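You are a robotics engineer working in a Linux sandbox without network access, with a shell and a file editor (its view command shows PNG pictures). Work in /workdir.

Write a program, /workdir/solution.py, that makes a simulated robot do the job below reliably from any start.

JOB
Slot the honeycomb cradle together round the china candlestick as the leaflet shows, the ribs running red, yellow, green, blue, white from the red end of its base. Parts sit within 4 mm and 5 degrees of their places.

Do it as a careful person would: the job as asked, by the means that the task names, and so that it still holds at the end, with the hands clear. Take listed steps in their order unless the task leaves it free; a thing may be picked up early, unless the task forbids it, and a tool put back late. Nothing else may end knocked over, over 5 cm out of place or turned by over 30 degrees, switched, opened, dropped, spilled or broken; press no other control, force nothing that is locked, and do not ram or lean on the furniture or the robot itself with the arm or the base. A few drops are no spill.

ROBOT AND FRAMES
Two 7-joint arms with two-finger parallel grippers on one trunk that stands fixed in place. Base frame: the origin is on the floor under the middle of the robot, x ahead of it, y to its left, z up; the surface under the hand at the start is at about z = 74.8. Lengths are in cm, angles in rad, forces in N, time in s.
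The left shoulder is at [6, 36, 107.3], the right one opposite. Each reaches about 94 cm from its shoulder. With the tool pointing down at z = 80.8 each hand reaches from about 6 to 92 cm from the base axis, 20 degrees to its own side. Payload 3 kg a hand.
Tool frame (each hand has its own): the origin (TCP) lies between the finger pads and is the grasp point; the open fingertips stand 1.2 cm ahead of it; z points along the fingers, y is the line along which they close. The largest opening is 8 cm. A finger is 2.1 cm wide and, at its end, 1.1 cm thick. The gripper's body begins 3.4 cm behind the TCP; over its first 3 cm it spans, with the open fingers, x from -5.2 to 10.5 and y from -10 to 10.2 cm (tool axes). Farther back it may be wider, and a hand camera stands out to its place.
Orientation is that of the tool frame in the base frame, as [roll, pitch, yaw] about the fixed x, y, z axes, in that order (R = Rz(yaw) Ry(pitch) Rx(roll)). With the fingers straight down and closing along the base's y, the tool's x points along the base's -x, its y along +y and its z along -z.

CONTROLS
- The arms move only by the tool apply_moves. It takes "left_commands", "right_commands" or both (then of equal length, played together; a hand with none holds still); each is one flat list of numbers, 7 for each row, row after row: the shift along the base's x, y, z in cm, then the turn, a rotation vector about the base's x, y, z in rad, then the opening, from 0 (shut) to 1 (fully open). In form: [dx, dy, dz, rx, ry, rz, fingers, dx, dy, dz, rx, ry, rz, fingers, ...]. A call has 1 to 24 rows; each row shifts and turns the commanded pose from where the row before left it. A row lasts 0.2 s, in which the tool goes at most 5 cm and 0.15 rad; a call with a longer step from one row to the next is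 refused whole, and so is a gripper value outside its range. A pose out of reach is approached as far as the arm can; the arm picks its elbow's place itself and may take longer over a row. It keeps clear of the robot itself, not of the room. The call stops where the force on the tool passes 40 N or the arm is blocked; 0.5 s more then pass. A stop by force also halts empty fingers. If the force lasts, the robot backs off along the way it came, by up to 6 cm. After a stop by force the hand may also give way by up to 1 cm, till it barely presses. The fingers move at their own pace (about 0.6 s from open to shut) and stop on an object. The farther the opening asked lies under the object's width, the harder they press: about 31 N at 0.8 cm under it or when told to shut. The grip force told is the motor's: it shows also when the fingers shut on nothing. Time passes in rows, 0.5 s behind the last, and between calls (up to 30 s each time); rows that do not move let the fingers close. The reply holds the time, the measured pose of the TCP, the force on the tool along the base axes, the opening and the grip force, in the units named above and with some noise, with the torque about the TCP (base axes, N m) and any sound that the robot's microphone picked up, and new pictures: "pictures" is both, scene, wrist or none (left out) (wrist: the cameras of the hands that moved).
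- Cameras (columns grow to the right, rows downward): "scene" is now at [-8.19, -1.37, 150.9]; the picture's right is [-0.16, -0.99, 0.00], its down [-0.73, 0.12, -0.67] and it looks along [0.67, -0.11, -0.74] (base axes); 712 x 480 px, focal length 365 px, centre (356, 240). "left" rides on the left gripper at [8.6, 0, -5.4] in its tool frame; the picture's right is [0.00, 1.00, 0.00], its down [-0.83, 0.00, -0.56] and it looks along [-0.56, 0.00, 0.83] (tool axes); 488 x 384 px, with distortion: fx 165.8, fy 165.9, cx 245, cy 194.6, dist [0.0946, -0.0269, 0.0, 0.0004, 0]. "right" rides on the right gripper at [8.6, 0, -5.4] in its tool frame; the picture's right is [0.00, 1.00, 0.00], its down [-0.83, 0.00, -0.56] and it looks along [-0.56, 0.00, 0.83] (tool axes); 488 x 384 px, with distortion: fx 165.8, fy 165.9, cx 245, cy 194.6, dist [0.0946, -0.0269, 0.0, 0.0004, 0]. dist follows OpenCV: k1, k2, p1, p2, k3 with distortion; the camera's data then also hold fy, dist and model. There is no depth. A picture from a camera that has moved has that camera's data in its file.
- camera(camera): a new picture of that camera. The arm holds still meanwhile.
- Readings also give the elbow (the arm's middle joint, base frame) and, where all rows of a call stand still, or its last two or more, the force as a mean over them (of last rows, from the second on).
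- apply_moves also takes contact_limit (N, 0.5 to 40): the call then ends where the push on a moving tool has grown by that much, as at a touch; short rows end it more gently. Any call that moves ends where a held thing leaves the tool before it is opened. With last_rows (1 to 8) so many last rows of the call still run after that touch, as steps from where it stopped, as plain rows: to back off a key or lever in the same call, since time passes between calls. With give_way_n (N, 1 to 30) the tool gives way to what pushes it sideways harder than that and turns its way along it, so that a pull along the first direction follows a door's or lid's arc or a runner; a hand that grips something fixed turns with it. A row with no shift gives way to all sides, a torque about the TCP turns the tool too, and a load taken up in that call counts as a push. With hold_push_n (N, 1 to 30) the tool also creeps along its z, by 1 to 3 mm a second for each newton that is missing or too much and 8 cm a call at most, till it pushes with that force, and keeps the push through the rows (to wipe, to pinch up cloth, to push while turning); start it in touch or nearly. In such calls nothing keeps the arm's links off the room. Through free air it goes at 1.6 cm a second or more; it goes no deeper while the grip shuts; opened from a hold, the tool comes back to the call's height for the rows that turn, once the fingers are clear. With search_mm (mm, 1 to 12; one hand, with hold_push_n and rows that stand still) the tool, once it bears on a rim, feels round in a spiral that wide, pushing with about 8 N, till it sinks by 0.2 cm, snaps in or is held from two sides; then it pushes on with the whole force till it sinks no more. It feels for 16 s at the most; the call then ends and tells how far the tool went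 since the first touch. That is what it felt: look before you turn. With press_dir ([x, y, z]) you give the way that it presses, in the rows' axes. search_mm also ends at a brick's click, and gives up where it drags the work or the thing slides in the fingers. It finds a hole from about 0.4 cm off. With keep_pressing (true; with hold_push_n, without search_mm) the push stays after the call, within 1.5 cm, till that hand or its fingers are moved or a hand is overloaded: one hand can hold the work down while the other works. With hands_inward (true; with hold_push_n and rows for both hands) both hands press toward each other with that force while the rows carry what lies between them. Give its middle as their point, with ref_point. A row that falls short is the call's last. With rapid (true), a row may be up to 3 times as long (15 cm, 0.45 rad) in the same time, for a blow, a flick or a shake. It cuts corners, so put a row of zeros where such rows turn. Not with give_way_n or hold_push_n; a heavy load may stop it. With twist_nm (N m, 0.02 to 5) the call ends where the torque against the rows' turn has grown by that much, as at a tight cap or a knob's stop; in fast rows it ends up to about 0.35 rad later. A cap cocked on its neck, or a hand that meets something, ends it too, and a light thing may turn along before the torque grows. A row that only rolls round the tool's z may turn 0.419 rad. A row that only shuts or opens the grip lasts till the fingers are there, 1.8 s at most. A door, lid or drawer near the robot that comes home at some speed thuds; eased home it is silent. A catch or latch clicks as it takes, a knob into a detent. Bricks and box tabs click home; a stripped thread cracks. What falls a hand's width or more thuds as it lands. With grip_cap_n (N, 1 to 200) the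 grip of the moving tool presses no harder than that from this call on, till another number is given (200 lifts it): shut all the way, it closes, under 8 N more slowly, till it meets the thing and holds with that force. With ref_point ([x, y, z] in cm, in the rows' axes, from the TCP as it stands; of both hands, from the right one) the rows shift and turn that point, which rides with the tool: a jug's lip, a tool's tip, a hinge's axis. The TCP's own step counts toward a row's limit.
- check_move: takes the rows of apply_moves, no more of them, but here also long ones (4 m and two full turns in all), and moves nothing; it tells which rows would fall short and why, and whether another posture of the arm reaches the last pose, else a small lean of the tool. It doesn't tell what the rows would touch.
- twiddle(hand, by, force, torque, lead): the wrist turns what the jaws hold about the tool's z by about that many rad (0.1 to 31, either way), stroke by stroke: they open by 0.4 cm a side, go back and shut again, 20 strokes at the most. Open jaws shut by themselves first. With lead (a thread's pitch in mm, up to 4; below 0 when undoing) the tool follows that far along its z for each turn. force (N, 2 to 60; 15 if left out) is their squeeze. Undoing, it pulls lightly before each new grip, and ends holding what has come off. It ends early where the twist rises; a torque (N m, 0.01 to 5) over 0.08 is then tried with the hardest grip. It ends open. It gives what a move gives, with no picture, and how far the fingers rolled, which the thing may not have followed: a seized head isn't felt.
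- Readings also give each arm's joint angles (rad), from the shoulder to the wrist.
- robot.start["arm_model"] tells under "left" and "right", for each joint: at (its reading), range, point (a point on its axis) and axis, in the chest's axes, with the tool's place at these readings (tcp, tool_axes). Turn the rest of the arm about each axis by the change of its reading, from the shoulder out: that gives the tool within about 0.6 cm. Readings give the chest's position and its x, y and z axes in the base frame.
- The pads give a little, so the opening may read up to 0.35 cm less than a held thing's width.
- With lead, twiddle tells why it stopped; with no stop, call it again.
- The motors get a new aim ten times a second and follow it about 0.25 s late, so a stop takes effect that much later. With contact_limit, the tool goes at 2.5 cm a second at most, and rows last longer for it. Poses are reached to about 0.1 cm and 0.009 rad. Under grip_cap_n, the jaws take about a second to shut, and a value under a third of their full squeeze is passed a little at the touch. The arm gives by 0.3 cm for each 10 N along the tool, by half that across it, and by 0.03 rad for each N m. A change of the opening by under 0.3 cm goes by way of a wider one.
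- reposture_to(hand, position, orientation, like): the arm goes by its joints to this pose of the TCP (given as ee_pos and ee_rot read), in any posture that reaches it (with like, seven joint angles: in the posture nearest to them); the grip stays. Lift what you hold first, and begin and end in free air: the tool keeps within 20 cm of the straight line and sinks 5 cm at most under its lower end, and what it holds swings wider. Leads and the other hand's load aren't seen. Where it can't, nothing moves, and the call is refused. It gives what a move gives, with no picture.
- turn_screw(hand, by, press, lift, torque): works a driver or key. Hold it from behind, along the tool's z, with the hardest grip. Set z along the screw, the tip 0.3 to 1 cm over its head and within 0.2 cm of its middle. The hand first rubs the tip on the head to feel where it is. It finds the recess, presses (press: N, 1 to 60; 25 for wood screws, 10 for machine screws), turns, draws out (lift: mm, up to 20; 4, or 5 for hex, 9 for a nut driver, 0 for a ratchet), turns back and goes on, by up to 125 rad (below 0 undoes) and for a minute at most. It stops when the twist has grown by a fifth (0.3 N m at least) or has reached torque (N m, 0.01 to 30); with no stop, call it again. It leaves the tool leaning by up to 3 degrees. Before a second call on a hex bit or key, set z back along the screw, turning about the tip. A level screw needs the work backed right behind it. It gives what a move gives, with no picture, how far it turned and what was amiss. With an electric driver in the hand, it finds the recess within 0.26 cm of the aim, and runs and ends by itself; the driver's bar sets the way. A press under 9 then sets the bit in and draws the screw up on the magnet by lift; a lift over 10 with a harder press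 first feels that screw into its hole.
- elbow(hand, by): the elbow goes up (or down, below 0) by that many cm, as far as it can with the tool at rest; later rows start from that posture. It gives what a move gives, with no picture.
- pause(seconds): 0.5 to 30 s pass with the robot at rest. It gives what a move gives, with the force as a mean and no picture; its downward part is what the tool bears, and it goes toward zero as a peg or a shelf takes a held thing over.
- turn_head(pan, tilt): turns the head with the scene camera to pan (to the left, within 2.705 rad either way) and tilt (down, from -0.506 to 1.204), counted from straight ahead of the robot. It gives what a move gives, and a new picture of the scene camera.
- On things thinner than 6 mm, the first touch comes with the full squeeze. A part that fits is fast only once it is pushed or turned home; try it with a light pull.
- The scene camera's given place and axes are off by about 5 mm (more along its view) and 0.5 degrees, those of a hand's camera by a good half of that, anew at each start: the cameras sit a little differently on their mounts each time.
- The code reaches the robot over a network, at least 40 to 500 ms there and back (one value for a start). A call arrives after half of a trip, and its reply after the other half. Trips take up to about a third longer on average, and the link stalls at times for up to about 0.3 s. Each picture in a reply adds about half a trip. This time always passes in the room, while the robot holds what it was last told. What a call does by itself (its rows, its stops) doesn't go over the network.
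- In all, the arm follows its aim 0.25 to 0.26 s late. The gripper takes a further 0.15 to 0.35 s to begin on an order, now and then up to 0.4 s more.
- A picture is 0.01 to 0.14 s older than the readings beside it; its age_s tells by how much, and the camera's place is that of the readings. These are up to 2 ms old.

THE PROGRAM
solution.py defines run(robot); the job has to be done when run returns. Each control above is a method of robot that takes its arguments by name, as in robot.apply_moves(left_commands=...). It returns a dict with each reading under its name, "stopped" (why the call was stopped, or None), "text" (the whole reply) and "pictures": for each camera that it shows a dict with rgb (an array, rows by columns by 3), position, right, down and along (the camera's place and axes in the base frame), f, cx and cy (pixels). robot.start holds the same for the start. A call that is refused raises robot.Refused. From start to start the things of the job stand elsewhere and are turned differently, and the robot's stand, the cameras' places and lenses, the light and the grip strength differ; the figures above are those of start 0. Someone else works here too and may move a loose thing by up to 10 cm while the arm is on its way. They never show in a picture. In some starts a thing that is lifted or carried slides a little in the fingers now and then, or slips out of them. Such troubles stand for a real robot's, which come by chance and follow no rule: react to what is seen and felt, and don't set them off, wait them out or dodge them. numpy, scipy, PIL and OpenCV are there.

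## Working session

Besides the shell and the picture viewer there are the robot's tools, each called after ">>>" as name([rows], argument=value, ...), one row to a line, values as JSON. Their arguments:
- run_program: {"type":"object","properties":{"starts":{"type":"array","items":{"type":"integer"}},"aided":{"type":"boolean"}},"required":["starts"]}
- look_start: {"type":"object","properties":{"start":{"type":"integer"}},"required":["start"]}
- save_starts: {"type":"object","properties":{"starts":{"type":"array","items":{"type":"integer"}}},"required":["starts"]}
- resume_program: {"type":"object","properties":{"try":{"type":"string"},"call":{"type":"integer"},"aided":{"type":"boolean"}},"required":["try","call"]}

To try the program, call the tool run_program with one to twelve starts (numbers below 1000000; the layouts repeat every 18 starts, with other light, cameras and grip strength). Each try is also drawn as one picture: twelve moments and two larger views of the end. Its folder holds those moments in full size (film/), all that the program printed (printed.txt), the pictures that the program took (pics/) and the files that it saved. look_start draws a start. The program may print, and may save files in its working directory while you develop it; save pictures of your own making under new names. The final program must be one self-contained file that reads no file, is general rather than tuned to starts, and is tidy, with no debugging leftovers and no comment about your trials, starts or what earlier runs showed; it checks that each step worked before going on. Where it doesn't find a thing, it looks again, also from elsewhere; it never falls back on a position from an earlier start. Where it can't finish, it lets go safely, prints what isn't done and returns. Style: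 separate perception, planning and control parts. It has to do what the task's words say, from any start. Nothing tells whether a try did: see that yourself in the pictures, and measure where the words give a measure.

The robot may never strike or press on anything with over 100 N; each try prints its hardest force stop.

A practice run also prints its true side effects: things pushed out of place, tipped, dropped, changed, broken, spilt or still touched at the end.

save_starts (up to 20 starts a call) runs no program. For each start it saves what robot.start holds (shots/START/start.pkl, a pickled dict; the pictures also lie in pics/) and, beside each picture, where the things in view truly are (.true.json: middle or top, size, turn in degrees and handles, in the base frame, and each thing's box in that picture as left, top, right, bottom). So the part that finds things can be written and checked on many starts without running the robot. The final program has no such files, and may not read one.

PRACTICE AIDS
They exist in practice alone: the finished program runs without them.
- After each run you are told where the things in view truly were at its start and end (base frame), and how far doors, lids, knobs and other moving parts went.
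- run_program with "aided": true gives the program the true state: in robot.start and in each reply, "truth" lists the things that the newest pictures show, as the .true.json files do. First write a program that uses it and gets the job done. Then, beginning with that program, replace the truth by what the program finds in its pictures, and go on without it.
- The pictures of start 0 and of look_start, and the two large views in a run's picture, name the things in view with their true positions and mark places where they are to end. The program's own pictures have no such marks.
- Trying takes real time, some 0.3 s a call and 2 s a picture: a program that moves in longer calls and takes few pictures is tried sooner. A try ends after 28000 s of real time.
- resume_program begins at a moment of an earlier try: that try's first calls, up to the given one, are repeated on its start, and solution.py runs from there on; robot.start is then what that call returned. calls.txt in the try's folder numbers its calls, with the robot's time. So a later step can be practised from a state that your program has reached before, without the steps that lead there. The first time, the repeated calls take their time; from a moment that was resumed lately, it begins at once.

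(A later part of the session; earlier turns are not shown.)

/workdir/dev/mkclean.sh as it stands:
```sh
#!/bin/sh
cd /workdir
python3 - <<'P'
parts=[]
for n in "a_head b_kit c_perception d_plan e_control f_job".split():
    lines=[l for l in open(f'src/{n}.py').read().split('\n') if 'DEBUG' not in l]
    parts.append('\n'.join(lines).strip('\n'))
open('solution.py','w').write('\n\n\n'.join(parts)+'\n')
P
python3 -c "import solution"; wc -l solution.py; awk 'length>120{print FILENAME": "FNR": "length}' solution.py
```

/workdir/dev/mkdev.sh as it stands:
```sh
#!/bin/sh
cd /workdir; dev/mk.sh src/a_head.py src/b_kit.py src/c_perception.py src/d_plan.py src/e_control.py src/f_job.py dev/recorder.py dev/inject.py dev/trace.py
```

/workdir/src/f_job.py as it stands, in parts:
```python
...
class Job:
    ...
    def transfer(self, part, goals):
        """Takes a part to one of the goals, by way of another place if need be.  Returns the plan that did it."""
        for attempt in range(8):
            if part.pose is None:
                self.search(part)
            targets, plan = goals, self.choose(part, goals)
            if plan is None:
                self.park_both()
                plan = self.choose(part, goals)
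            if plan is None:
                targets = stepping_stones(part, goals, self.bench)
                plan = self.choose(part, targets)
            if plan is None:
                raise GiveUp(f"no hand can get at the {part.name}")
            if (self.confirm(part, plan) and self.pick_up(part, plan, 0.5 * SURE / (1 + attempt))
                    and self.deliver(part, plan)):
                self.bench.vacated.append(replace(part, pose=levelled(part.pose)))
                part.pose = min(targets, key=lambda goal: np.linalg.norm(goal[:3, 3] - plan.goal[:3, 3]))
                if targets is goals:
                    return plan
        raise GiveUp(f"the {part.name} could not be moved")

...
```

View /workdir/v/a.png

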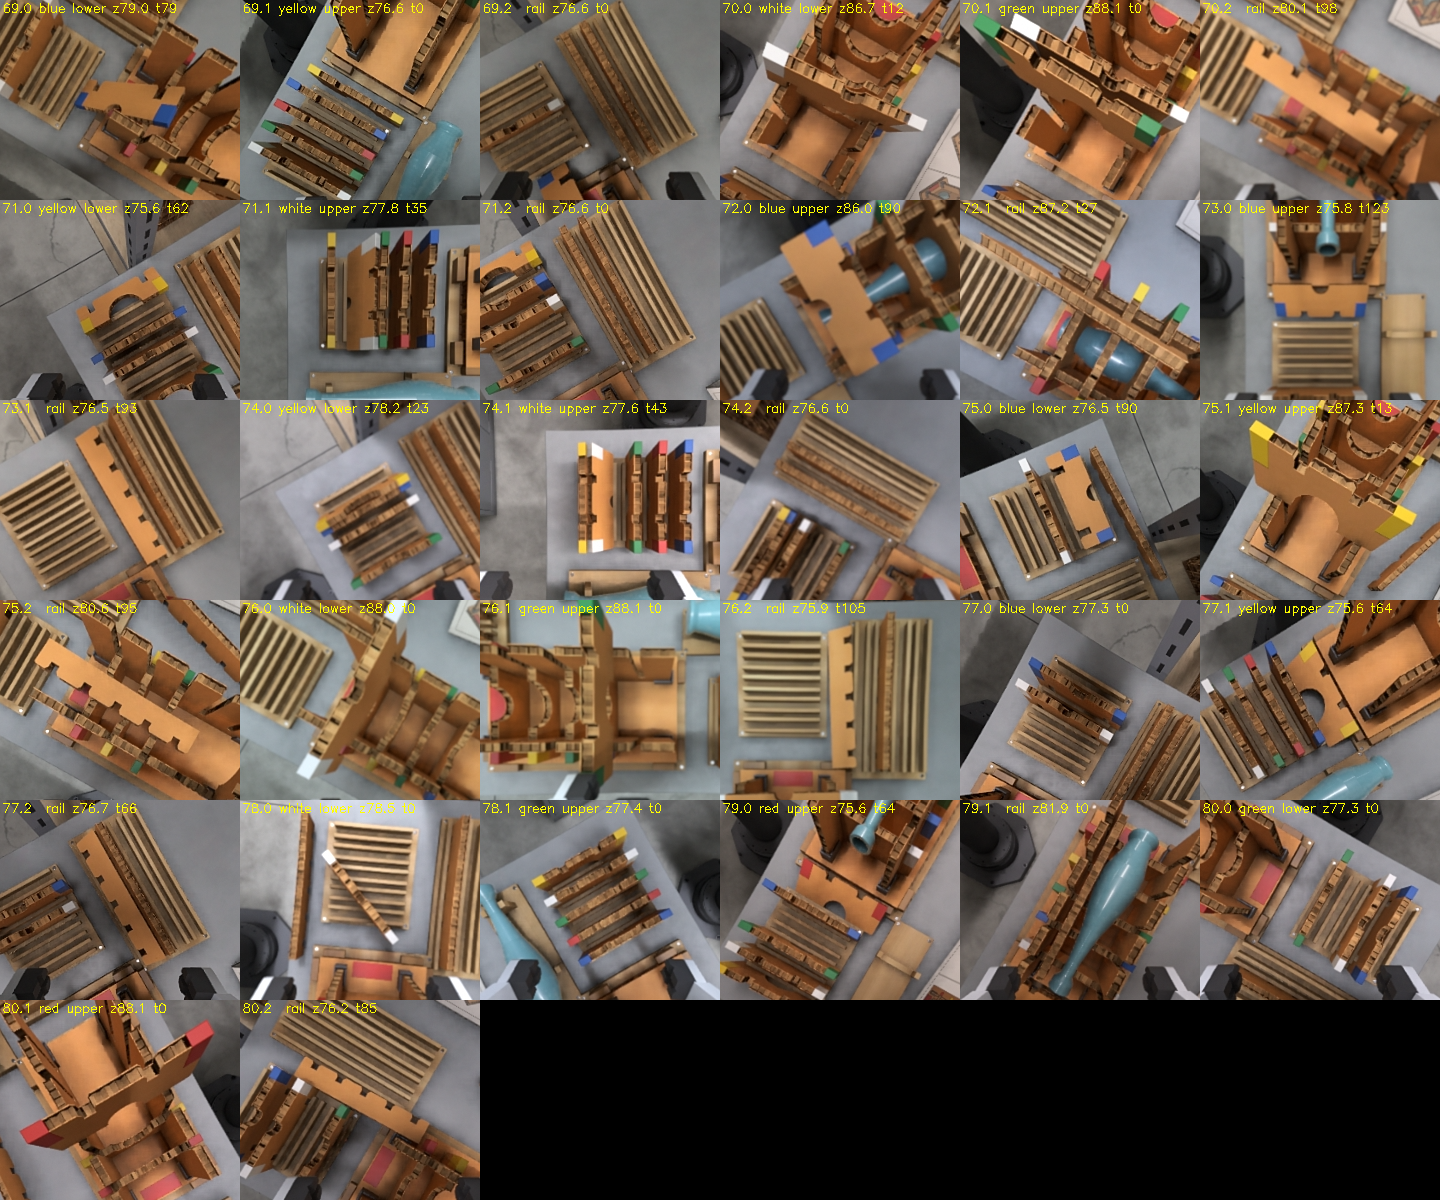

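```bash
cd /workdir && grep -h "deliver.*stopped" runs/027_*/dev.txt | sed 's/ q \[[^]]*\]//' | cut -c1-120; dev/mkdev.sh; python -c "import solution"
```

```text
  #255 461.2 l deliver n19 [37.49, 25.76, 83.64] F [-0.7, 0.1, 0.3] [0.02, 0.03, 0.01] w 0.94 27.8 stopped in row 17 (le
  #256 462.3 l deliver n4 [37.5, 25.75, 83.62] F [-0.4, 0.5, 0.5] [0.02, -0.03, 0.04] w 0.94 28.4 stopped in row 2 (left
  #776 1407.6 l deliver n14 [35.97, -4.06, 92.76] F [0.9, 0.1, 1.0] [0.05, -0.02, 0.04] w 0.93 28.5 stopped in row 12 (l
  #777 1408.7 l deliver n4 [35.99, -3.96, 92.75] F [-0.9, 1.1, -0.8] [0.0, 0.0, -0.02] w 0.93 28.1 stopped in row 2 (lef
  #135 237.2 l deliver n23 [73.37, -2.89, 93.73] F [0.7, 0.6, -0.6] [-0.05, -0.01, 0.02] w 0.95 22.8 stopped in row 13 (
  #136 238.2 l deliver n12 [73.4, -2.86, 93.69] F [-0.4, 0.4, -0.4] [-0.1, 0.0, -0.01] w 0.95 22.6 stopped in row 2 (lef
  #646 1184.5 r deliver n12 [61.06, -13.86, 92.32] F [0.2, -1.1, 1.7] [0.02, -0.02, -0.02] w 0.97 23.4 stopped in row 12
  #99 173.1 l deliver n24 [45.88, 20.28, 83.75] F [0.6, -0.8, 0.1] [0.02, -0.01, 0.01] w 0.92 42.0 stopped in row 23 (le
  #100 174.3 l deliver n8 [45.89, 20.21, 83.65] F [-0.5, 0.8, 0.3] [0.01, -0.02, 0.01] w 0.92 41.8 stopped in row 2 (lef
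  #691 1286.0 l deliver n14 [51.26, -4.02, 92.99] F [-1.0, 0.8, 0.9] [0.0, -0.09, 0.04] w 0.93 42.0 stopped in row 11 (l
  #692 1287.1 l deliver n4 [51.26, -4.02, 92.97] F [-0.2, 1.0, 2.0] [0.02, -0.09, 0.02] w 0.93 42.0 stopped in row 2 (le
  #826 1544.9 l deliver n16 [61.16, 5.88, 96.11] F [0.3, 0.0, 0.2] [-0.14, -0.01, -0.03] w 0.9 41.8 stopped in row 9 (le
  #827 1546.1 l deliver n10 [61.16, 5.91, 96.03] F [0.1, 0.4, 0.5] [-0.04, 0.0, -0.02] w 0.9 41.1 stopped in row 2 (left
  #126 220.4 l deliver n23 [73.59, -2.76, 93.17] F [0.5, -0.8, -0.2] [0.01, -0.02, -0.01] w 0.91 44.3 stopped in row 14 
  #127 221.5 l deliver n11 [73.63, -2.78, 93.12] F [0.6, 0.2, 0.2] [-0.14, 0.03, 0.01] w 0.91 44.4 stopped in row 2 (lef
  #679 1234.9 r deliver n13 [61.12, -14.04, 93.4] F [0.4, -0.2, 1.7] [-0.05, -0.12, -0.01] w 0.91 44.2 stopped in row 10
  #680 1236.0 r deliver n4 [61.1, -14.03, 93.41] F [-0.6, -0.1, 0.5] [0.06, -0.09, -0.02] w 0.91 43.8 stopped in row 2 (
```

>>> run_program(starts=[99,93,103,104,105,106], aided=true)

```text
start 99: the program ran to its end; ended at 1393 s after 750 calls; force stops 0; side effects: none; picture: runs/028_start99/film.png
truly, at the start (base frame, cm): slotted side wall middle [85.5, 16.5, 79.4], turned -90.0 degrees; slotted top rail middle [79.3, 16.5, 76.6], turned -90.0 degrees; slotted side wall middle [88.6, 16.5, 79.4], turned -90.0 degrees; slotted top rail middle [82.4, 16.5, 76.6], turned -90.0 degrees; red-taped lower rib middle [66.5, 15.7, 77.3], turned 0.0 degrees; yellow-taped lower rib middle [66.5, 25.6, 77.3], turned 0.0 degrees; green-taped lower rib middle [66.5, 12.4, 77.3], turned 0.0 degrees; blue-taped lower rib middle [66.5, 22.3, 77.3], turned 0.0 degrees; white-taped lower rib middle [66.5, 19.0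, 77.3], turned 0.0 degrees; red-taped upper rib middle [66.5, -34.7, 77.4], turned 0.0 degrees; yellow-taped upper rib middle [66.5, -44.6, 77.4], turned 0.0 degrees; green-taped upper rib middle [66.5, -38.0, 77.4], turned 0.0 degrees; blue-taped upper rib middle [66.5, -31.4, 77.4], turned 0.0 degrees; white-taped upper rib middle [66.5, -41.3, 77.4], turned 0.0 degrees; china candlestick middle [81.5, -36.7, 78.3], turned -9.0 degrees; cradle base middle [68.3, -9.5, 76.3], turned -90.0 degrees
truly, at the end (base frame, cm): slotted side wall middle [63.4, -9.5, 80.9], turned -90.0 degrees; slotted top rail middle [65.5, -9.5, 86.1], turned -90.0 degrees; slotted side wall middle [73.4, -9.5, 80.9], turned -90.0 degrees; slotted top rail middle [71.1, -9.5, 86.1], turned -90.0 degrees; red-taped lower rib middle [68.4, -0.4, 78.8], turned 0.0 degrees; yellow-taped lower rib middle [68.4, -4.9, 78.8], turned 0.0 degrees; green-taped lower rib middle [68.4, -9.4, 78.8], turned 0.0 degrees; blue-taped lower rib middle [68.4, -14.0, 78.8], turned 0.0 degrees; white-taped lower rib middle [68.4, -18.4, 78.8], turned 0.0 degrees; red-taped upper rib middle [68.3, -0.5, 83.9], turned 0.0 degrees; yellow-taped upper rib middle [68.3, -5.0, 83.9], turned 0.0 degrees; green-taped upper rib middle [68.3, -9.5, 83.9], turned 0.0 degrees; blue-taped upper rib middle [68.4, -14.0, 83.9], turned 0.0 degrees; white-taped upper rib middle [68.3, -18.5, 83.9], turned 0.0 degrees; china candlestick middle [68.4, -9.6, 81.2], turned -176.0 degrees
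[('confirm', 'side wall'), ('deliver', 'side wall'), ('correct', 'red lower rib'), ('reseat', 'red lower rib'), ('correct', 'candlestick')] ['The cradle stands round the candlestick.\n'] 750 calls 365 s cpu

start 93: the program ran to its end; ended at 1827 s after 951 calls; force stops 1, the hardest at 40 N; side effects: none; picture: runs/028_start93/film.png
truly, at the start (base frame, cm): slotted side wall middle [75.5, 26.5, 79.4], turned -90.0 degrees; slotted top rail middle [74.5, 0.7, 75.8], turned 74.0 degrees; slotted side wall middle [78.6, 26.5, 79.4], turned -90.0 degrees; slotted top rail middle [60.9, 39.9, 75.8], turned -174.0 degrees; red-taped lower rib middle [56.5, 25.7, 77.3], turned 0.0 degrees; yellow-taped lower rib middle [56.5, 35.6, 77.3], turned 0.0 degrees; green-taped lower rib middle [56.5, 22.4, 77.3], turned 0.0 degrees; blue-taped lower rib middle [56.5, 32.3, 77.3], turned 0.0 degrees; white-taped lower rib middle [56.5, 29.0, 77.3], turned 0.0 degrees; red-taped upper rib middle [56.5, -24.7, 77.4], turned 0.0 degrees; yellow-taped upper rib middle [56.5, -34.6, 77.4], turned 0.0 degrees; green-taped upper rib middle [56.5, -28.0, 77.4], turned 0.0 degrees; blue-taped upper rib middle [56.5, -21.4, 77.4], turned 0.0 degrees; white-taped upper rib middle [56.5, -31.3, 77.4], turned 0.0 degrees; china candlestick middle [71.5, -26.7, 78.3], turned -9.0 degrees; cradle base middle [58.3, 0.5, 76.3], turned -90.0 degrees
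truly, at the end (base frame, cm): slotted side wall middle [53.4, 0.5, 80.9], turned -90.0 degrees; slotted top rail middle [61.2, 0.5, 86.1], turned 90.0 degrees; slotted side wall middle [63.4, 0.5, 80.9], turned -90.0 degrees; slotted top rail middle [55.6, 0.5, 86.1], turned -90.0 degrees; red-taped lower rib middle [58.4, 9.6, 78.8], turned 0.0 degrees; yellow-taped lower rib middle [58.4, 5.1, 78.8], turned 0.0 degrees; green-taped lower rib middle [58.4, 0.6, 78.8], turned 0.0 degrees; blue-taped lower rib middle [58.4, -4.0, 78.8], turned -180.0 degrees; white-taped lower rib middle [58.4, -8.4, 78.8], turned -180.0 degrees; red-taped upper rib middle [58.4, 9.6, 83.9], turned 0.0 degrees; yellow-taped upper rib middle [58.4, 5.0, 83.9], turned 0.0 degrees; green-taped upper rib middle [58.4, 0.5, 83.9], turned 0.0 degrees; blue-taped upper rib middle [58.4, -4.0, 83.9], turned 0.0 degrees; white-taped upper rib middle [58.4, -8.4, 83.9], turned 0.0 degrees; china candlestick middle [58.4, 0.4, 81.2], turned -179.0 degrees
[('pick_up', 'side wall'), ('pick_up', 'side wall'), ('correct', 'candlestick'), ('deliver', 'top rail'), ('deliver', 'top rail')] ['The cradle stands round the candlestick.\n'] 951 calls 491 s cpu

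start 103: the program ran to its end; ended at 1389 s after 649 calls; force stops 0; side effects: none; picture: runs/028_start103/film.png
truly, at the start (base frame, cm): slotted side wall middle [75.5, 16.5, 79.4], turned -90.0 degrees; slotted top rail middle [69.3, 16.5, 76.6], turned -90.0 degrees; slotted side wall middle [78.6, 16.5, 79.4], turned -90.0 degrees; slotted top rail middle [72.4, 16.5, 76.6], turned -90.0 degrees; red-taped lower rib middle [56.5, 15.7, 77.3], turned 0.0 degrees; yellow-taped lower rib middle [56.5, 25.6, 77.3], turned 0.0 degrees; green-taped lower rib middle [56.5, 12.4, 77.3], turned 0.0 degrees; blue-taped lower rib middle [56.5, 22.3, 77.3], turned 0.0 degrees; white-taped lower rib middle [56.5, 19.0, 77.3], turned 0.0 degrees; red-taped upper rib middle [56.5, -34.7, 77.4], turned 0.0 degrees; yellow-taped upper rib middle [56.5, -44.6, 77.4], turned 0.0 degrees; green-taped upper rib middle [56.5, -38.0, 77.4], turned 0.0 degrees; blue-taped upper rib middle [56.5, -31.4, 77.4], turned 0.0 degrees; white-taped upper rib middle [56.5, -41.3, 77.4], turned 0.0 degrees; china candlestick middle [71.5, -36.7, 78.3], turned -9.0 degrees; cradle base middle [58.3, -9.5, 76.3], turned -90.0 degrees
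truly, at the end (base frame, cm): slotted side wall middle [53.4, -9.4, 80.9], turned -90.0 degrees; slotted top rail middle [55.6, -9.4, 86.1], turned -90.0 degrees; slotted side wall middle [63.4, -9.4, 80.9], turned -90.0 degrees; slotted top rail middle [61.3, -9.5, 86.1], turned -90.0 degrees; red-taped lower rib middle [58.4, -0.4, 78.8], turned 0.0 degrees; yellow-taped lower rib middle [58.5, -4.9, 78.8], turned 0.0 degrees; green-taped lower rib middle [58.4, -9.4, 78.8], turned -180.0 degrees; blue-taped lower rib middle [58.4, -14.0, 78.8], turned -180.0 degrees; white-taped lower rib middle [58.4, -18.4, 78.8], turned 180.0 degrees; red-taped upper rib middle [58.5, -0.4, 83.9], turned 0.0 degrees; yellow-taped upper rib middle [58.4, -4.9, 83.9], turned 0.0 degrees; green-taped upper rib middle [58.4, -9.4, 83.9], turned 0.0 degrees; blue-taped upper rib middle [58.4, -13.9, 83.9], turned 0.0 degrees; white-taped upper rib middle [58.4, -18.4, 83.9], turned 0.0 degrees; china candlestick middle [58.4, -9.6, 81.2], turned -179.0 degrees
[('correct', 'candlestick')] ['The cradle stands round the candlestick.\n'] 649 calls 354 s cpu

start 104: the program ran to its end; ended at 1488 s after 755 calls; force stops 0; side effects: none; picture: runs/028_start104/film.png
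truly, at the start (base frame, cm): slotted side wall middle [80.5, 11.5, 79.4], turned -90.0 degrees; slotted top rail middle [74.3, 11.5, 76.6], turned -90.0 degrees; slotted side wall middle [83.6, 11.5, 79.4], turned -90.0 degrees; slotted top rail middle [77.4, 11.5, 76.6], turned -90.0 degrees; red-taped lower rib middle [61.5, 10.7, 77.3], turned 0.0 degrees; yellow-taped lower rib middle [61.5, 20.6, 77.3], turned 0.0 degrees; green-taped lower rib middle [61.5, 7.4, 77.3], turned 0.0 degrees; blue-taped lower rib middle [61.5, 17.3, 77.3], turned 0.0 degrees; white-taped lower rib middle [61.5, 14.0, 77.3], turned 0.0 degrees; red-taped upper rib middle [61.5, -39.7, 77.4], turned 0.0 degrees; yellow-taped upper rib middle [61.5, -49.6, 77.4], turned 0.0 degrees; green-taped upper rib middle [61.5, -43.0, 77.4], turned 0.0 degrees; blue-taped upper rib middle [61.5, -36.4, 77.4], turned 0.0 degrees; white-taped upper rib middle [61.5, -46.3, 77.4], turned 0.0 degrees; china candlestick middle [76.5, -41.7, 78.3], turned -9.0 degrees; cradle base middle [63.3, -14.5, 76.3], turned -90.0 degrees
truly, at the end (base frame, cm): slotted side wall middle [58.4, -14.4, 80.9], turned -90.0 degrees; slotted top rail middle [60.6, -14.4, 86.1], turned -90.0 degrees; slotted side wall middle [68.4, -14.5, 80.9], turned -90.0 degrees; slotted top rail middle [66.2, -14.5, 86.1], turned -90.0 degrees; red-taped lower rib middle [63.4, -5.4, 78.8], turned 0.0 degrees; yellow-taped lower rib middle [63.4, -9.9, 78.8], turned 0.0 degrees; green-taped lower rib middle [63.4, -14.4, 78.8], turned 0.0 degrees; blue-taped lower rib middle [63.4, -18.9, 78.8], turned 180.0 degrees; white-taped lower rib middle [63.3, -23.4, 78.8], turned 180.0 degrees; red-taped upper rib middle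 [63.4, -5.4, 83.9], turned 0.0 degrees; yellow-taped upper rib middle [63.4, -9.9, 83.9], turned 0.0 degrees; green-taped upper rib middle [63.4, -14.4, 83.9], turned 0.0 degrees; blue-taped upper rib middle [63.4, -18.9, 83.9], turned 0.0 degrees; white-taped upper rib middle [63.4, -23.4, 83.9], turned 0.0 degrees; china candlestick middle [63.4, -14.6, 81.2], turned -175.0 degrees
[('correct', 'candlestick'), ('deliver', 'red upper rib'), ('deliver', 'blue upper rib')] ['The cradle stands round the candlestick.\n'] 755 calls 390 s cpu

start 105: the program ran to its end; ended at 1341 s after 678 calls; force stops 1, the hardest at 40 N; side effects: none; picture: runs/028_start105/film.png
truly, at the start (base frame, cm): slotted side wall middle [80.5, 21.5, 79.4], turned -90.0 degrees; slotted top rail middle [74.3, 21.5, 76.6], turned -90.0 degrees; slotted side wall middle [83.6, 21.5, 79.4], turned -90.0 degrees; slotted top rail middle [77.4, 21.5, 76.6], turned -90.0 degrees; red-taped lower rib middle [61.5, 20.7, 77.3], turned 0.0 degrees; yellow-taped lower rib middle [61.5, 30.6, 77.3], turned 0.0 degrees; green-taped lower rib middle [61.5, 17.4, 77.3], turned 0.0 degrees; blue-taped lower rib middle [61.5, 27.3, 77.3], turned 0.0 degrees; white-taped lower rib middle [61.5, 24.0, 77.3], turned 0.0 degrees; red-taped upper rib middle [61.5, -29.7, 77.4], turned 0.0 degrees; yellow-taped upper rib middle [61.5, -39.6, 77.4], turned 0.0 degrees; green-taped upper rib middle [61.5, -33.0, 77.4], turned 0.0 degrees; blue-taped upper rib middle [61.5, -26.4, 77.4], turned 0.0 degrees; white-taped upper rib middle [61.5, -36.3, 77.4], turned 0.0 degrees; china candlestick middle [76.5, -31.7, 78.3], turned -9.0 degrees; cradle base middle [63.3, -4.5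, 76.3], turned -90.0 degrees
truly, at the end (base frame, cm): slotted side wall middle [58.4, -4.4, 80.9], turned -90.0 degrees; slotted top rail middle [60.6, -4.4, 86.1], turned -90.0 degrees; slotted side wall middle [68.4, -4.5, 80.9], turned -90.0 degrees; slotted top rail middle [66.2, -4.5, 86.1], turned -90.0 degrees; red-taped lower rib middle [63.4, 4.6, 78.8], turned 0.0 degrees; yellow-taped lower rib middle [63.4, 0.1, 78.8], turned 0.0 degrees; green-taped lower rib middle [63.4, -4.4, 78.8], turned 0.0 degrees; blue-taped lower rib middle [63.4, -8.9, 78.8], turned 180.0 degrees; white-taped lower rib middle [63.4, -13.4, 78.8], turned 180.0 degrees; red-taped upper rib middle [63.4, 4.5, 83.9], turned 0.0 degrees; yellow-taped upper rib middle [63.4, 0.0, 83.9], turned 0.0 degrees; green-taped upper rib middle [63.4, -4.4, 83.9], turned 0.0 degrees; blue-taped upper rib middle [63.4, -9.0, 83.9], turned 0.0 degrees; white-taped upper rib middle [63.4, -13.4, 83.9], turned 0.0 degrees; china candlestick middle [63.4, -4.6, 81.2], turned -179.0 degrees
[('correct', 'candlestick')] ['The cradle stands round the candlestick.\n'] 678 calls 343 s cpu

start 106: the program ran to its end; ended at 1400 s after 723 calls; force stops 0; side effects: none; picture: runs/028_start106/film.png
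truly, at the start (base frame, cm): slotted side wall middle [85.6, 26.5, 79.4], turned -90.0 degrees; slotted top rail middle [79.4, 26.5, 76.6], turned -90.0 degrees; slotted side wall middle [88.7, 26.5, 79.4], turned -90.0 degrees; slotted top rail middle [82.5, 26.5, 76.6], turned -90.0 degrees; red-taped lower rib middle [66.5, 25.7, 77.3], turned 0.0 degrees; yellow-taped lower rib middle [66.5, 35.6, 77.3], turned 0.0 degrees; green-taped lower rib middle [66.5, 22.4, 77.3], turned 0.0 degrees; blue-taped lower rib middle [66.5, 32.3, 77.3], turned 0.0 degrees; white-taped lower rib middle [66.5, 29.0, 77.3], turned 0.0 degrees; red-taped upper rib middle [66.5, -24.7, 77.4], turned 0.0 degrees; yellow-taped upper rib middle [66.5, -34.6, 77.4], turned 0.0 degrees; green-taped upper rib middle [66.5, -28.0, 77.4], turned 0.0 degrees; blue-taped upper rib middle [66.5, -21.4, 77.4], turned 0.0 degrees; white-taped upper rib middle [66.5, -31.3, 77.4], turned 0.0 degrees; china candlestick middle [81.5, -26.7, 78.3], turned -9.0 degrees; cradle base middle [68.3, 0.5, 76.3], turned -90.0 degrees
truly, at the end (base frame, cm): slotted side wall middle [63.4, 0.5, 80.9], turned -90.0 degrees; slotted top rail middle [65.6, 0.5, 86.1], turned -90.0 degrees; slotted side wall middle [73.4, 0.5, 80.9], turned -90.0 degrees; slotted top rail middle [71.1, 0.5, 86.1], turned -90.0 degrees; red-taped lower rib middle [68.4, 9.6, 78.8], turned 0.0 degrees; yellow-taped lower rib middle [68.5, 5.1, 78.8], turned 0.0 degrees; green-taped lower rib middle [68.4, 0.5, 78.8], turned 0.0 degrees; blue-taped lower rib middle [68.4, -4.0, 78.8], turned 180.0 degrees; white-taped lower rib middle [68.4, -8.5, 78.8], turned 180.0 degrees; red-taped upper rib middle [68.4, 9.5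, 83.9], turned 0.0 degrees; yellow-taped upper rib middle [68.4, 5.0, 83.9], turned 0.0 degrees; green-taped upper rib middle [68.4, 0.5, 83.9], turned 0.0 degrees; blue-taped upper rib middle [68.4, -4.0, 83.9], turned 0.0 degrees; white-taped upper rib middle [68.4, -8.5, 83.9], turned 0.0 degrees; china candlestick middle [68.4, 0.3, 81.2], turned -179.0 degrees
[('deliver', 'yellow lower rib')] ['The cradle stands round the candlestick.\n'] 723 calls 371 s cpu
```

```bash
cd /workdir; grep -c PROVOKED runs/028_*/dev.txt; for s in 93 105; do echo == $s; grep -n -B7 -A3 "passed its" runs/028_start$s/dev.txt | cut -c1-210; done; grep -n "FAILED pick_up" -B12 runs/028_start93/dev.txt | cut -c1-170
```

```text
runs/028_start103/dev.txt:6
runs/028_start104/dev.txt:7
runs/028_start105/dev.txt:6
runs/028_start106/dev.txt:6
runs/028_start93/dev.txt:8
runs/028_start99/dev.txt:7
== 93
711-  #836 1583.3 l lower n5 [56.39, 39.47, 78.08] F [0.3, 0.0, 0.9] [-0.01, -0.06, -0.01] w 0.87 41.8 q [-0.5  0.5  0.3  2.4 -0.8  0.1 -2.5] stopped in row 2 (left hand): the force on the tool changed by as mu
712-  #837 1584.8 l lower n4 [56.4, 39.47, 78.79] F [-0.2, -0.1, 0.5] [-0.01, 0.01, -0.01] w 0.87 42.2 q [-0.5  0.5  0.3  2.4 -0.8  0.2 -2.5] 
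713-  #838 1587.0 l lower n7 [54.31, 39.37, 78.75] F [0.1, -0.8, -0.2] [-0.03, 0.04, 0.0] w 0.87 41.9 q [-0.5  0.4  0.3  2.5 -0.8  0.1 -2.5] 
714-  #839 1588.4 l lower n6 [54.53, 39.25, 78.1] F [0.7, 0.8, -0.3] [-0.01, -0.07, -0.02] w 0.87 41.8 q [-0.4  0.4  0.2  2.5 -0.8  0.1 -2.5] stopped in row 4 (left hand): the force on the tool changed by as mu
715-  #840 1589.5 l lower n5 [54.54, 39.26, 78.1] F [0.1, -0.1, 0.6] [0.0, -0.07, 0.02] w 0.87 42.4 q [-0.4  0.4  0.2  2.5 -0.8  0.1 -2.5] stopped in row 2 (left hand): the force on the tool changed by as much 
716-  #841 1591.2 l lower n4 [54.53, 39.41, 78.74] F [-0.3, 0.3, 0.0] [0.01, 0.0, 0.04] w 0.87 41.7 q [-0.5  0.4  0.3  2.5 -0.8  0.1 -2.5] 
717-  #842 1592.7 l lower n4 [55.36, 39.29, 78.85] F [0.7, -0.2, -0.5] [-0.04, 0.01, 0.0] w 0.87 42.1 q [-0.5  0.4  0.3  2.4 -0.8  0.1 -2.5] 
718:  #843 1594.1 l lower n7 [55.52, 39.43, 78.1] F [-0.1, 0.6, 1.3] [0.0, 0.01, 0.01] w 0.87 41.6 q [-0.5  0.5  0.3  2.4 -0.8  0.1 -2.5] stops so far: 1, the hardest at 40 N stopped in row 4 (left hand): the f
719-  #844 1595.3 l lower n5 [55.51, 39.43, 78.09] F [-0.3, -0.6, 0.6] [-0.03, 0.0, 0.03] w 0.87 41.6 q [-0.5  0.5  0.3  2.4 -0.8  0.1 -2.5] stops so far: 1, the hardest at 40 N stopped in row 3 (left hand): th
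720-  #845 1596.8 l let_go n3 [55.51, 39.42, 78.09] F [-0.1, 0.09, 0.3] [0.0, -0.01, 0.0] w 1.76 0.1 q [-0.5  0.5  0.3  2.4 -0.8  0.1 -2.5] stops so far: 1, the hardest at 40 N
721-  #846 1598.5 l let_go n5 [55.42, 39.4, 82.84] F [-0.2, 0.1, 0.0] [0.02, 0.02, -0.03] w 1.76 0.0 q [-0.6  0.3  0.5  2.5 -0.6  0.2 -2.6] stops so far: 1, the hardest at 40 N
== 105
511-   remeasure 0.19 0
512-   prepared top rail true off [-0.04  0.01  0.29] yaw -90.0 90.0 tilt 0 
513-  #627 1250.5 l pick_up n7 [74.3, 24.07, 80.8] F [-0.7, -0.1, -0.2] [0.01, -0.02, 0.01] w 1.79 0.1 q [-0.2  0.9  0.5  1.6 -0.5  0.8 -1.1] stops so far: 1
514-  #628 1252.1 l pick_up n4 [74.27, 23.98, 80.71] F [-0.03, -0.14, -0.34] [0.0, -0.01, -0.01] w 1.79 0.0 q [-0.2  0.9  0.5  1.6 -0.5  0.8 -1.1] stops so far: 1
515-  #629 1253.7 l pick_up n4 [74.35, 24.06, 80.72] F [0.08, -0.02, -0.32] [-0.02, -0.01, -0.05] w 1.79 0.1 q [-0.2  0.9  0.5  1.6 -0.5  0.8 -1.1] stops so far: 1
516-   still 0.2
517-  #632 1257.7 l pick_up n8 [74.5, 24.09, 77.97] F [-0.2, 1.3, 2.9] [-0.01, -0.07, 0.03] w 1.77 0.2 q [-0.2  0.9  0.4  1.6 -0.5  0.8 -1.1] stops so far: 1
518:  #633 1258.9 l pick_up n3 [74.5, 24.09, 78.08] F [-1.2, 0.67, 4.43] [0.01, -0.02, 0.01] w 0.92 34.2 q [-0.2  0.9  0.4  1.6 -0.5  0.8 -1.1] stops so far: 2, the hardest at 40 N stopped in row 1 (left hand):
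519-  #634 1260.9 l pick_up n6 [74.32, 24.04, 80.3] F [-0.3, -0.6, 0.0] [0.03, -0.04, 0.0] w 0.92 34.0 q [-0.2  0.9  0.5  1.6 -0.5  0.8 -1.1] stops so far: 2, the hardest at 40 N
520-  #636 1266.2 l deliver n16 [60.57, -1.84, 93.36] F [-0.2, -0.8, -0.2] [0.04, 0.01, 0.0] w 0.92 33.4 q [ 0.1  0.6  0.6  1.7 -0.4  1.  -0.7] stops so far: 2, the hardest at 40 N
521-  #637 1268.0 l deliver n5 [60.62, -1.81, 91.5] F [0.6, -0.7, -0.2] [0.01, 0.04, -0.02] w 0.91 33.5 q [ 0.1  0.6  0.6  1.7 -0.4  0.9 -0.7] stops so far: 2, the hardest at 40 N
47-   plan left at [2.25 0.   8.95] z [-0.  0. -1.] yaw -90 -90 lean [-4.    0.07] [0.32 0.01] cost 5.1 stretch 59.2 49.2 bend 0.68 0.61
48-  #73 120.6 l look_closely n12 [79.57, 21.57, 88.64] F [0.35, 0.59, 0.37] [0.0, 0.0, -0.02] w 8.02 0.0 q [ 0.3  1.   0.1  1.  -0.6  1.4 -1.1] 
49-  #76 123.2 l look_closely n5 [71.37, 21.08, 88.53] F [-0.85, -0.46, -0.12] [0.0, 0.0, 0.0] w 8.02 0.0 q [ 0.3  0.7  0.1  1.5 -0.6  1.2 -0.9] 
50-   remeasure 0.19 0
51-   prepared side wall true off [-0.   -0.04  0.21] yaw -90.0 90.1 tilt 0 
52-  #79 130.1 l pick_up n8 [75.1, 28.74, 87.35] F [0.11, -0.36, -0.03] [-0.01, -0.02, -0.01] w 3.19 0.2 q [-0.1  0.7  0.3  1.7 -0.3  0.8 -1.3] 
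53-  #80 131.6 l pick_up n4 [74.82, 28.86, 87.1] F [0.01, 0.14, 0.18] [0.0, 0.02, 0.01] w 3.19 0.0 q [-0.1  0.7  0.3  1.7 -0.3  0.7 -1.3] 
54-  #81 133.1 l pick_up n4 [74.84, 28.72, 86.97] F [-0.26, 0.27, 0.41] [0.01, 0.03, 0.01] w 3.19 0.0 q [-0.1  0.7  0.3  1.7 -0.3  0.7 -1.3] 
55-   still 0.01
56-  #84 136.4 l pick_up n5 [74.8, 28.76, 92.04] F [0.0, -0.5, 0.6] [-0.01, -0.01, 0.0] w 3.19 0.2 q [-0.2  0.6  0.3  1.7 -0.2  0.8 -1.3] 
57-  #86 142.6 l park n24 [50.26, 23.05, 117.23] F [-0.3, -0.4, 0.3] [0.03, 0.05, 0.01] w 8.02 0.0 q [-0.2 -0.3  0.4  2.1  0.1  1.3  0.2] 
58-  #87 144.9 l park n8 [37.04, 44.58, 117.08] F [-0.56, 0.62, -0.32] [-0.01, 0.0, -0.02] w 8.02 0.0 q [-0.3 -0.8 -0.   2.5 -0.   1.4 -0.3] 
59:   FAILED pick_up
--
61-  #90 166.1 l look_closely n24 [61.6, 14.51, 110.84] F [0.4, -0.3, -0.4] [0.01, 0.0, -0.01] w 8.02 0.1 q [ 0.   0.4  0.6  1.6 -0.7  1.7 -0.8] 
62-  #91 168.6 l look_closely n9 [79.3, 21.08, 88.34] F [1.22, 0.36, -0.65] [-0.01, -0.02, 0.01] w 8.02 0.0 q [ 0.1  1.1  0.4  1.  -0.9  1.5 -1. ] 
63-  #94 171.4 l look_closely n5 [71.18, 21.47, 88.58] F [-0.85, -0.03, -0.31] [-0.02, 0.0, 0.02] w 8.02 0.0 q [ 0.   0.8  0.5  1.5 -0.9  1.4 -0.8] 
64-   remeasure 0.19 0
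65-   prepared side wall true off [-0.04 -0.03  0.24] yaw -90.0 90.1 tilt 0 
66-  #97 178.2 l pick_up n8 [75.28, 28.36, 86.95] F [0.19, 0.07, 0.02] [-0.04, -0.01, -0.03] w 3.15 0.0 q [-0.4  0.8  0.6  1.6 -0.6  0.8 -1.1] 
67-  #98 179.5 l pick_up n3 [74.87, 28.66, 87.04] F [-0.07, -0.16, -0.05] [0.01, -0.02, -0.02] w 3.15 0.0 q [-0.4  0.8  0.6  1.7 -0.6  0.8 -1.1] 
68-  #99 180.8 l pick_up n3 [74.93, 28.9, 87.12] F [-0.08, 0.06, -0.17] [-0.01, 0.01, 0.0] w 3.15 0.1 q [-0.4  0.8  0.6  1.7 -0.6  0.8 -1.1] 
69-   still 0.02
70-  #102 183.8 l pick_up n5 [74.76, 29.0, 92.16] F [-0.1, 1.0, -0.2] [0.04, 0.01, -0.01] w 3.15 0.1 q [-0.5  0.7  0.7  1.7 -0.6  0.9 -1.1] 
71-  #104 190.4 l park n24 [50.18, 23.23, 117.07] F [1.0, 0.0, 0.7] [0.01, -0.01, 0.01] w 7.96 0.1 q [-0.7 -0.5  0.8  2.1  0.3  1.4 -0. ] 
72-  #105 192.7 l park n8 [37.22, 44.44, 117.32] F [-0.41, 0.57, 0.06] [-0.03, -0.02, -0.01] w 7.96 0.1 q [-0.7 -0.8  0.3  2.5  0.2  1.4 -0.5] 
73:   FAILED pick_up
```

```bash
cd /workdir && grep -n -m1 -B4 -A2 "stops so far" runs/028_start105/dev.txt | cut -c1-330; python - <<'EOF'
import glob,re,collections,numpy as np
D=collections.defaultdict(list)
for f in glob.glob('/workdir/runs/01[3-6]_*/dev.txt')+glob.glob('/workdir/runs/02[6-8]_*/dev.txt'):
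    name=None
    for l in open(f):
        m=re.match(r'   prepared (.*?) (true|\[|no)',l)
        if m: name=' '.join(m.group(1).split()[-2:])
        if l.startswith('   still'): D[name].append(float(l.split()[1]))
for k,v in D.items(): print(k,len(v),np.percentile(v,[0,1,5,25,50]),sum(x<=0.04 for x in v))
EOF
```

```text
461-  #563 1113.7 r deliver n7 [54.15, -27.58, 98.29] F [0.4, -1.2, 0.3] [-0.05, 0.0, -0.05] w 0.92 33.8 q [-1.5  0.8  1.7  2.4 -0.8  1.  -2.5] 
462-  #564 1119.6 r deliver n24 [50.22, -13.09, 105.4] F [0.2, -1.0, -0.1] [0.01, -0.01, -0.02] w 0.92 34.1 q [-1.8  0.2  2.3  2.2 -0.2  1.   0.5] 
463-  #565 1122.6 r deliver n11 [48.54, -6.69, 106.06] F [0.9, -0.5, 0.3] [0.0, 0.0, 0.0] w 0.92 33.7 q [-1.8  0.1  2.4  2.2 -0.1  1.   1.9] 
464-  #566 1126.8 l deliver n14 [43.9, 5.76, 108.87] F [1.1, -1.2, 0.1] [0.0, -0.01, 0.03] w 0.0 26.7 q [ 0.2 -0.4  0.5  2.5  0.6  0.7 -1. ] 
465:  #567 1128.8 l deliver n6 [44.08, 5.86, 103.02] F [0.8, -0.8, 0.4] [0.0, 0.0, -0.01] w 0.0 26.5 q [ 0.4 -0.3  0.3  2.6  0.7  0.5 -1.1] the left forearm leant on something, up to 22 N stops so far: 1 stopped in row 6 (right hand): the arm was blocked; the commanded pose is now the measured one
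466-   PROVOKED blue upper rib 25 False
467-  #568 1130.2 l deliver n3 [41.6, 12.02, 106.23] F [0.8, 0.8, 0.1] [0.03, 0.06, -0.01] w 0.0 26.8 q [ 0.3 -0.5  0.2  2.7  0.6  0.7 -1.1] stops so far: 1
side wall 107 [0.01 0.02 0.03 0.09 0.12] 10
lower rib 239 [0.15 0.15 0.16 0.2  0.22] 0
candlestick 37 [0.08 0.08 0.08 0.1  0.12] 0
upper rib 194 [0.1    0.1093 0.14   0.16   0.19  ] 0
top rail 88 [0.04   0.0748 0.09   0.14   0.18  ] 1
```

```bash
cd /workdir && sed -i 's|self.pick_up(part, plan, 0.5 \* SURE / (1 + attempt))|self.pick_up(part, plan, SURE * (2 - attempt) / 4)|' src/f_job.py && grep -n "pick_up(part" src/f_job.py && echo "INJECTION=''" > dev/inject.py && dev/mkclean.sh && cp -r src dev/src_v15 && cp solution.py dev/solution_v15.py && (python -m pyflakes solution.py 2>/dev/null || true) && grep -n "print(\|open(\|truth\|DEBUG" solution.py; grep -n "#" solution.py | grep -v "# ====\|# ----" | cut -c1-150
```

```text
283:            if (self.confirm(part, plan) and self.pick_up(part, plan, SURE * (2 - attempt) / 4)
1698 solution.py
1694:        print("The cradle stands round the candlestick.")
1697:        print(f"Stopped: {trouble}.  Not in place:", ", ".join(p.name for p in parts if not p.seated) or "all parts")
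28:# Geometry
86:DOWN = turn("y", 180)  # fingers straight down, closing along y, the camera on the robot's side
117:# The kit: shapes of the parts and their places in the cradle
119:# The cradle's frame lies in the middle of the base's top, x from the red end to the white end, z up.
120:# A board's frame lies in the middle of its lower edge, x along it, y across it, z up.
121:# The candlestick's frame lies in the middle of its axis, x from the foot to the socket.
125:BOARD = {"wall": (13.3, 9.2), "lower": (7.5, 5.0), "upper": (7.5, 5.2), "rail": (11.2, 3.6)}  # half length, height
126:WORK_AREA = 25, 95, -50, 50  # from and to along x and along y
127:BASE_LEVEL = 76.3  # about how high the base's top lies
128:BENCH_LEVEL, RACK_LEVEL = -2.3, -1.5  # from there: the bench, and the racks' floors
129:REST_LEVEL = 2.0  # from there too: the axis of the candlestick on its rest
130:RACK_LEAN = 11.0  # how far a board can tip in its rack
131:LEAFLET = 42.0, 27.0  # the board's width and height
135:BOWS = dict(zip(COLOURS, (2.0, 2.95, 2.3, 1.35, 0.9)))  # radii of the ribs' cut-outs
136:TAPE = 5.85, 2.4  # where a rib's tapes begin, counted from its middle, and how far down they reach
355:# Perception
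359:        "china": (174, 206, 0.16), "blue": (208, 245, 0.34)}  # from, to, least saturation
360:STANDING_PLAY = (0.4, 0.4, 0.08, 0.01, 0.003, 0.03)  # cm along and rad about the axes of a part that stands free
361:SEATED_PLAY = (0.4, 0.4, 0.4, 0.01, 0.03, 0.02)  # the same for one that has been set into the cradle
362:SURE = 0.08  # the support from which a part counts as seen
486:        self.offsets = np.arange(-reach, reach + 0.1, 0.5)  # in pixels
873:# Planning
878:ARM_FOLDED, ARM_LENGTH = 22.5, 71.3  # shoulder to wrist, a little inside what the elbow allows
883:SLACK = 0.8  # how much wider than a part the fingers stand when they pass over it
1031:    grasp: np.ndarray    # the tool in the part's frame
1032:    source: np.ndarray   # the part when the fingers have shut on it
1033:    goal: np.ndarray     # the part when it is let go
1036:    upward: np.ndarray   # the part's own up before it is touched
1200:# Control
1299:# The job
1302:# Views of a hand's half of the bench: ahead of the base, outward, the camera's height, the tool's turn and tilt.
1303:# The many different turns are what tells how the camera sits on the hand.
1312:    entry: float              # where it first meets the cradle
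1313:    past_catches: float       # below this height there is nothing left for it to catch on
1314:    home: float = 0.2         # below this height it is pushed no further
1315:    near_enough: float = 2.4  # below this height it may be let go if it will not come lower
1316:    limits: tuple = (6.0, 8.0, 12.0, 16.0)  # ever firmer pushes, in N
```

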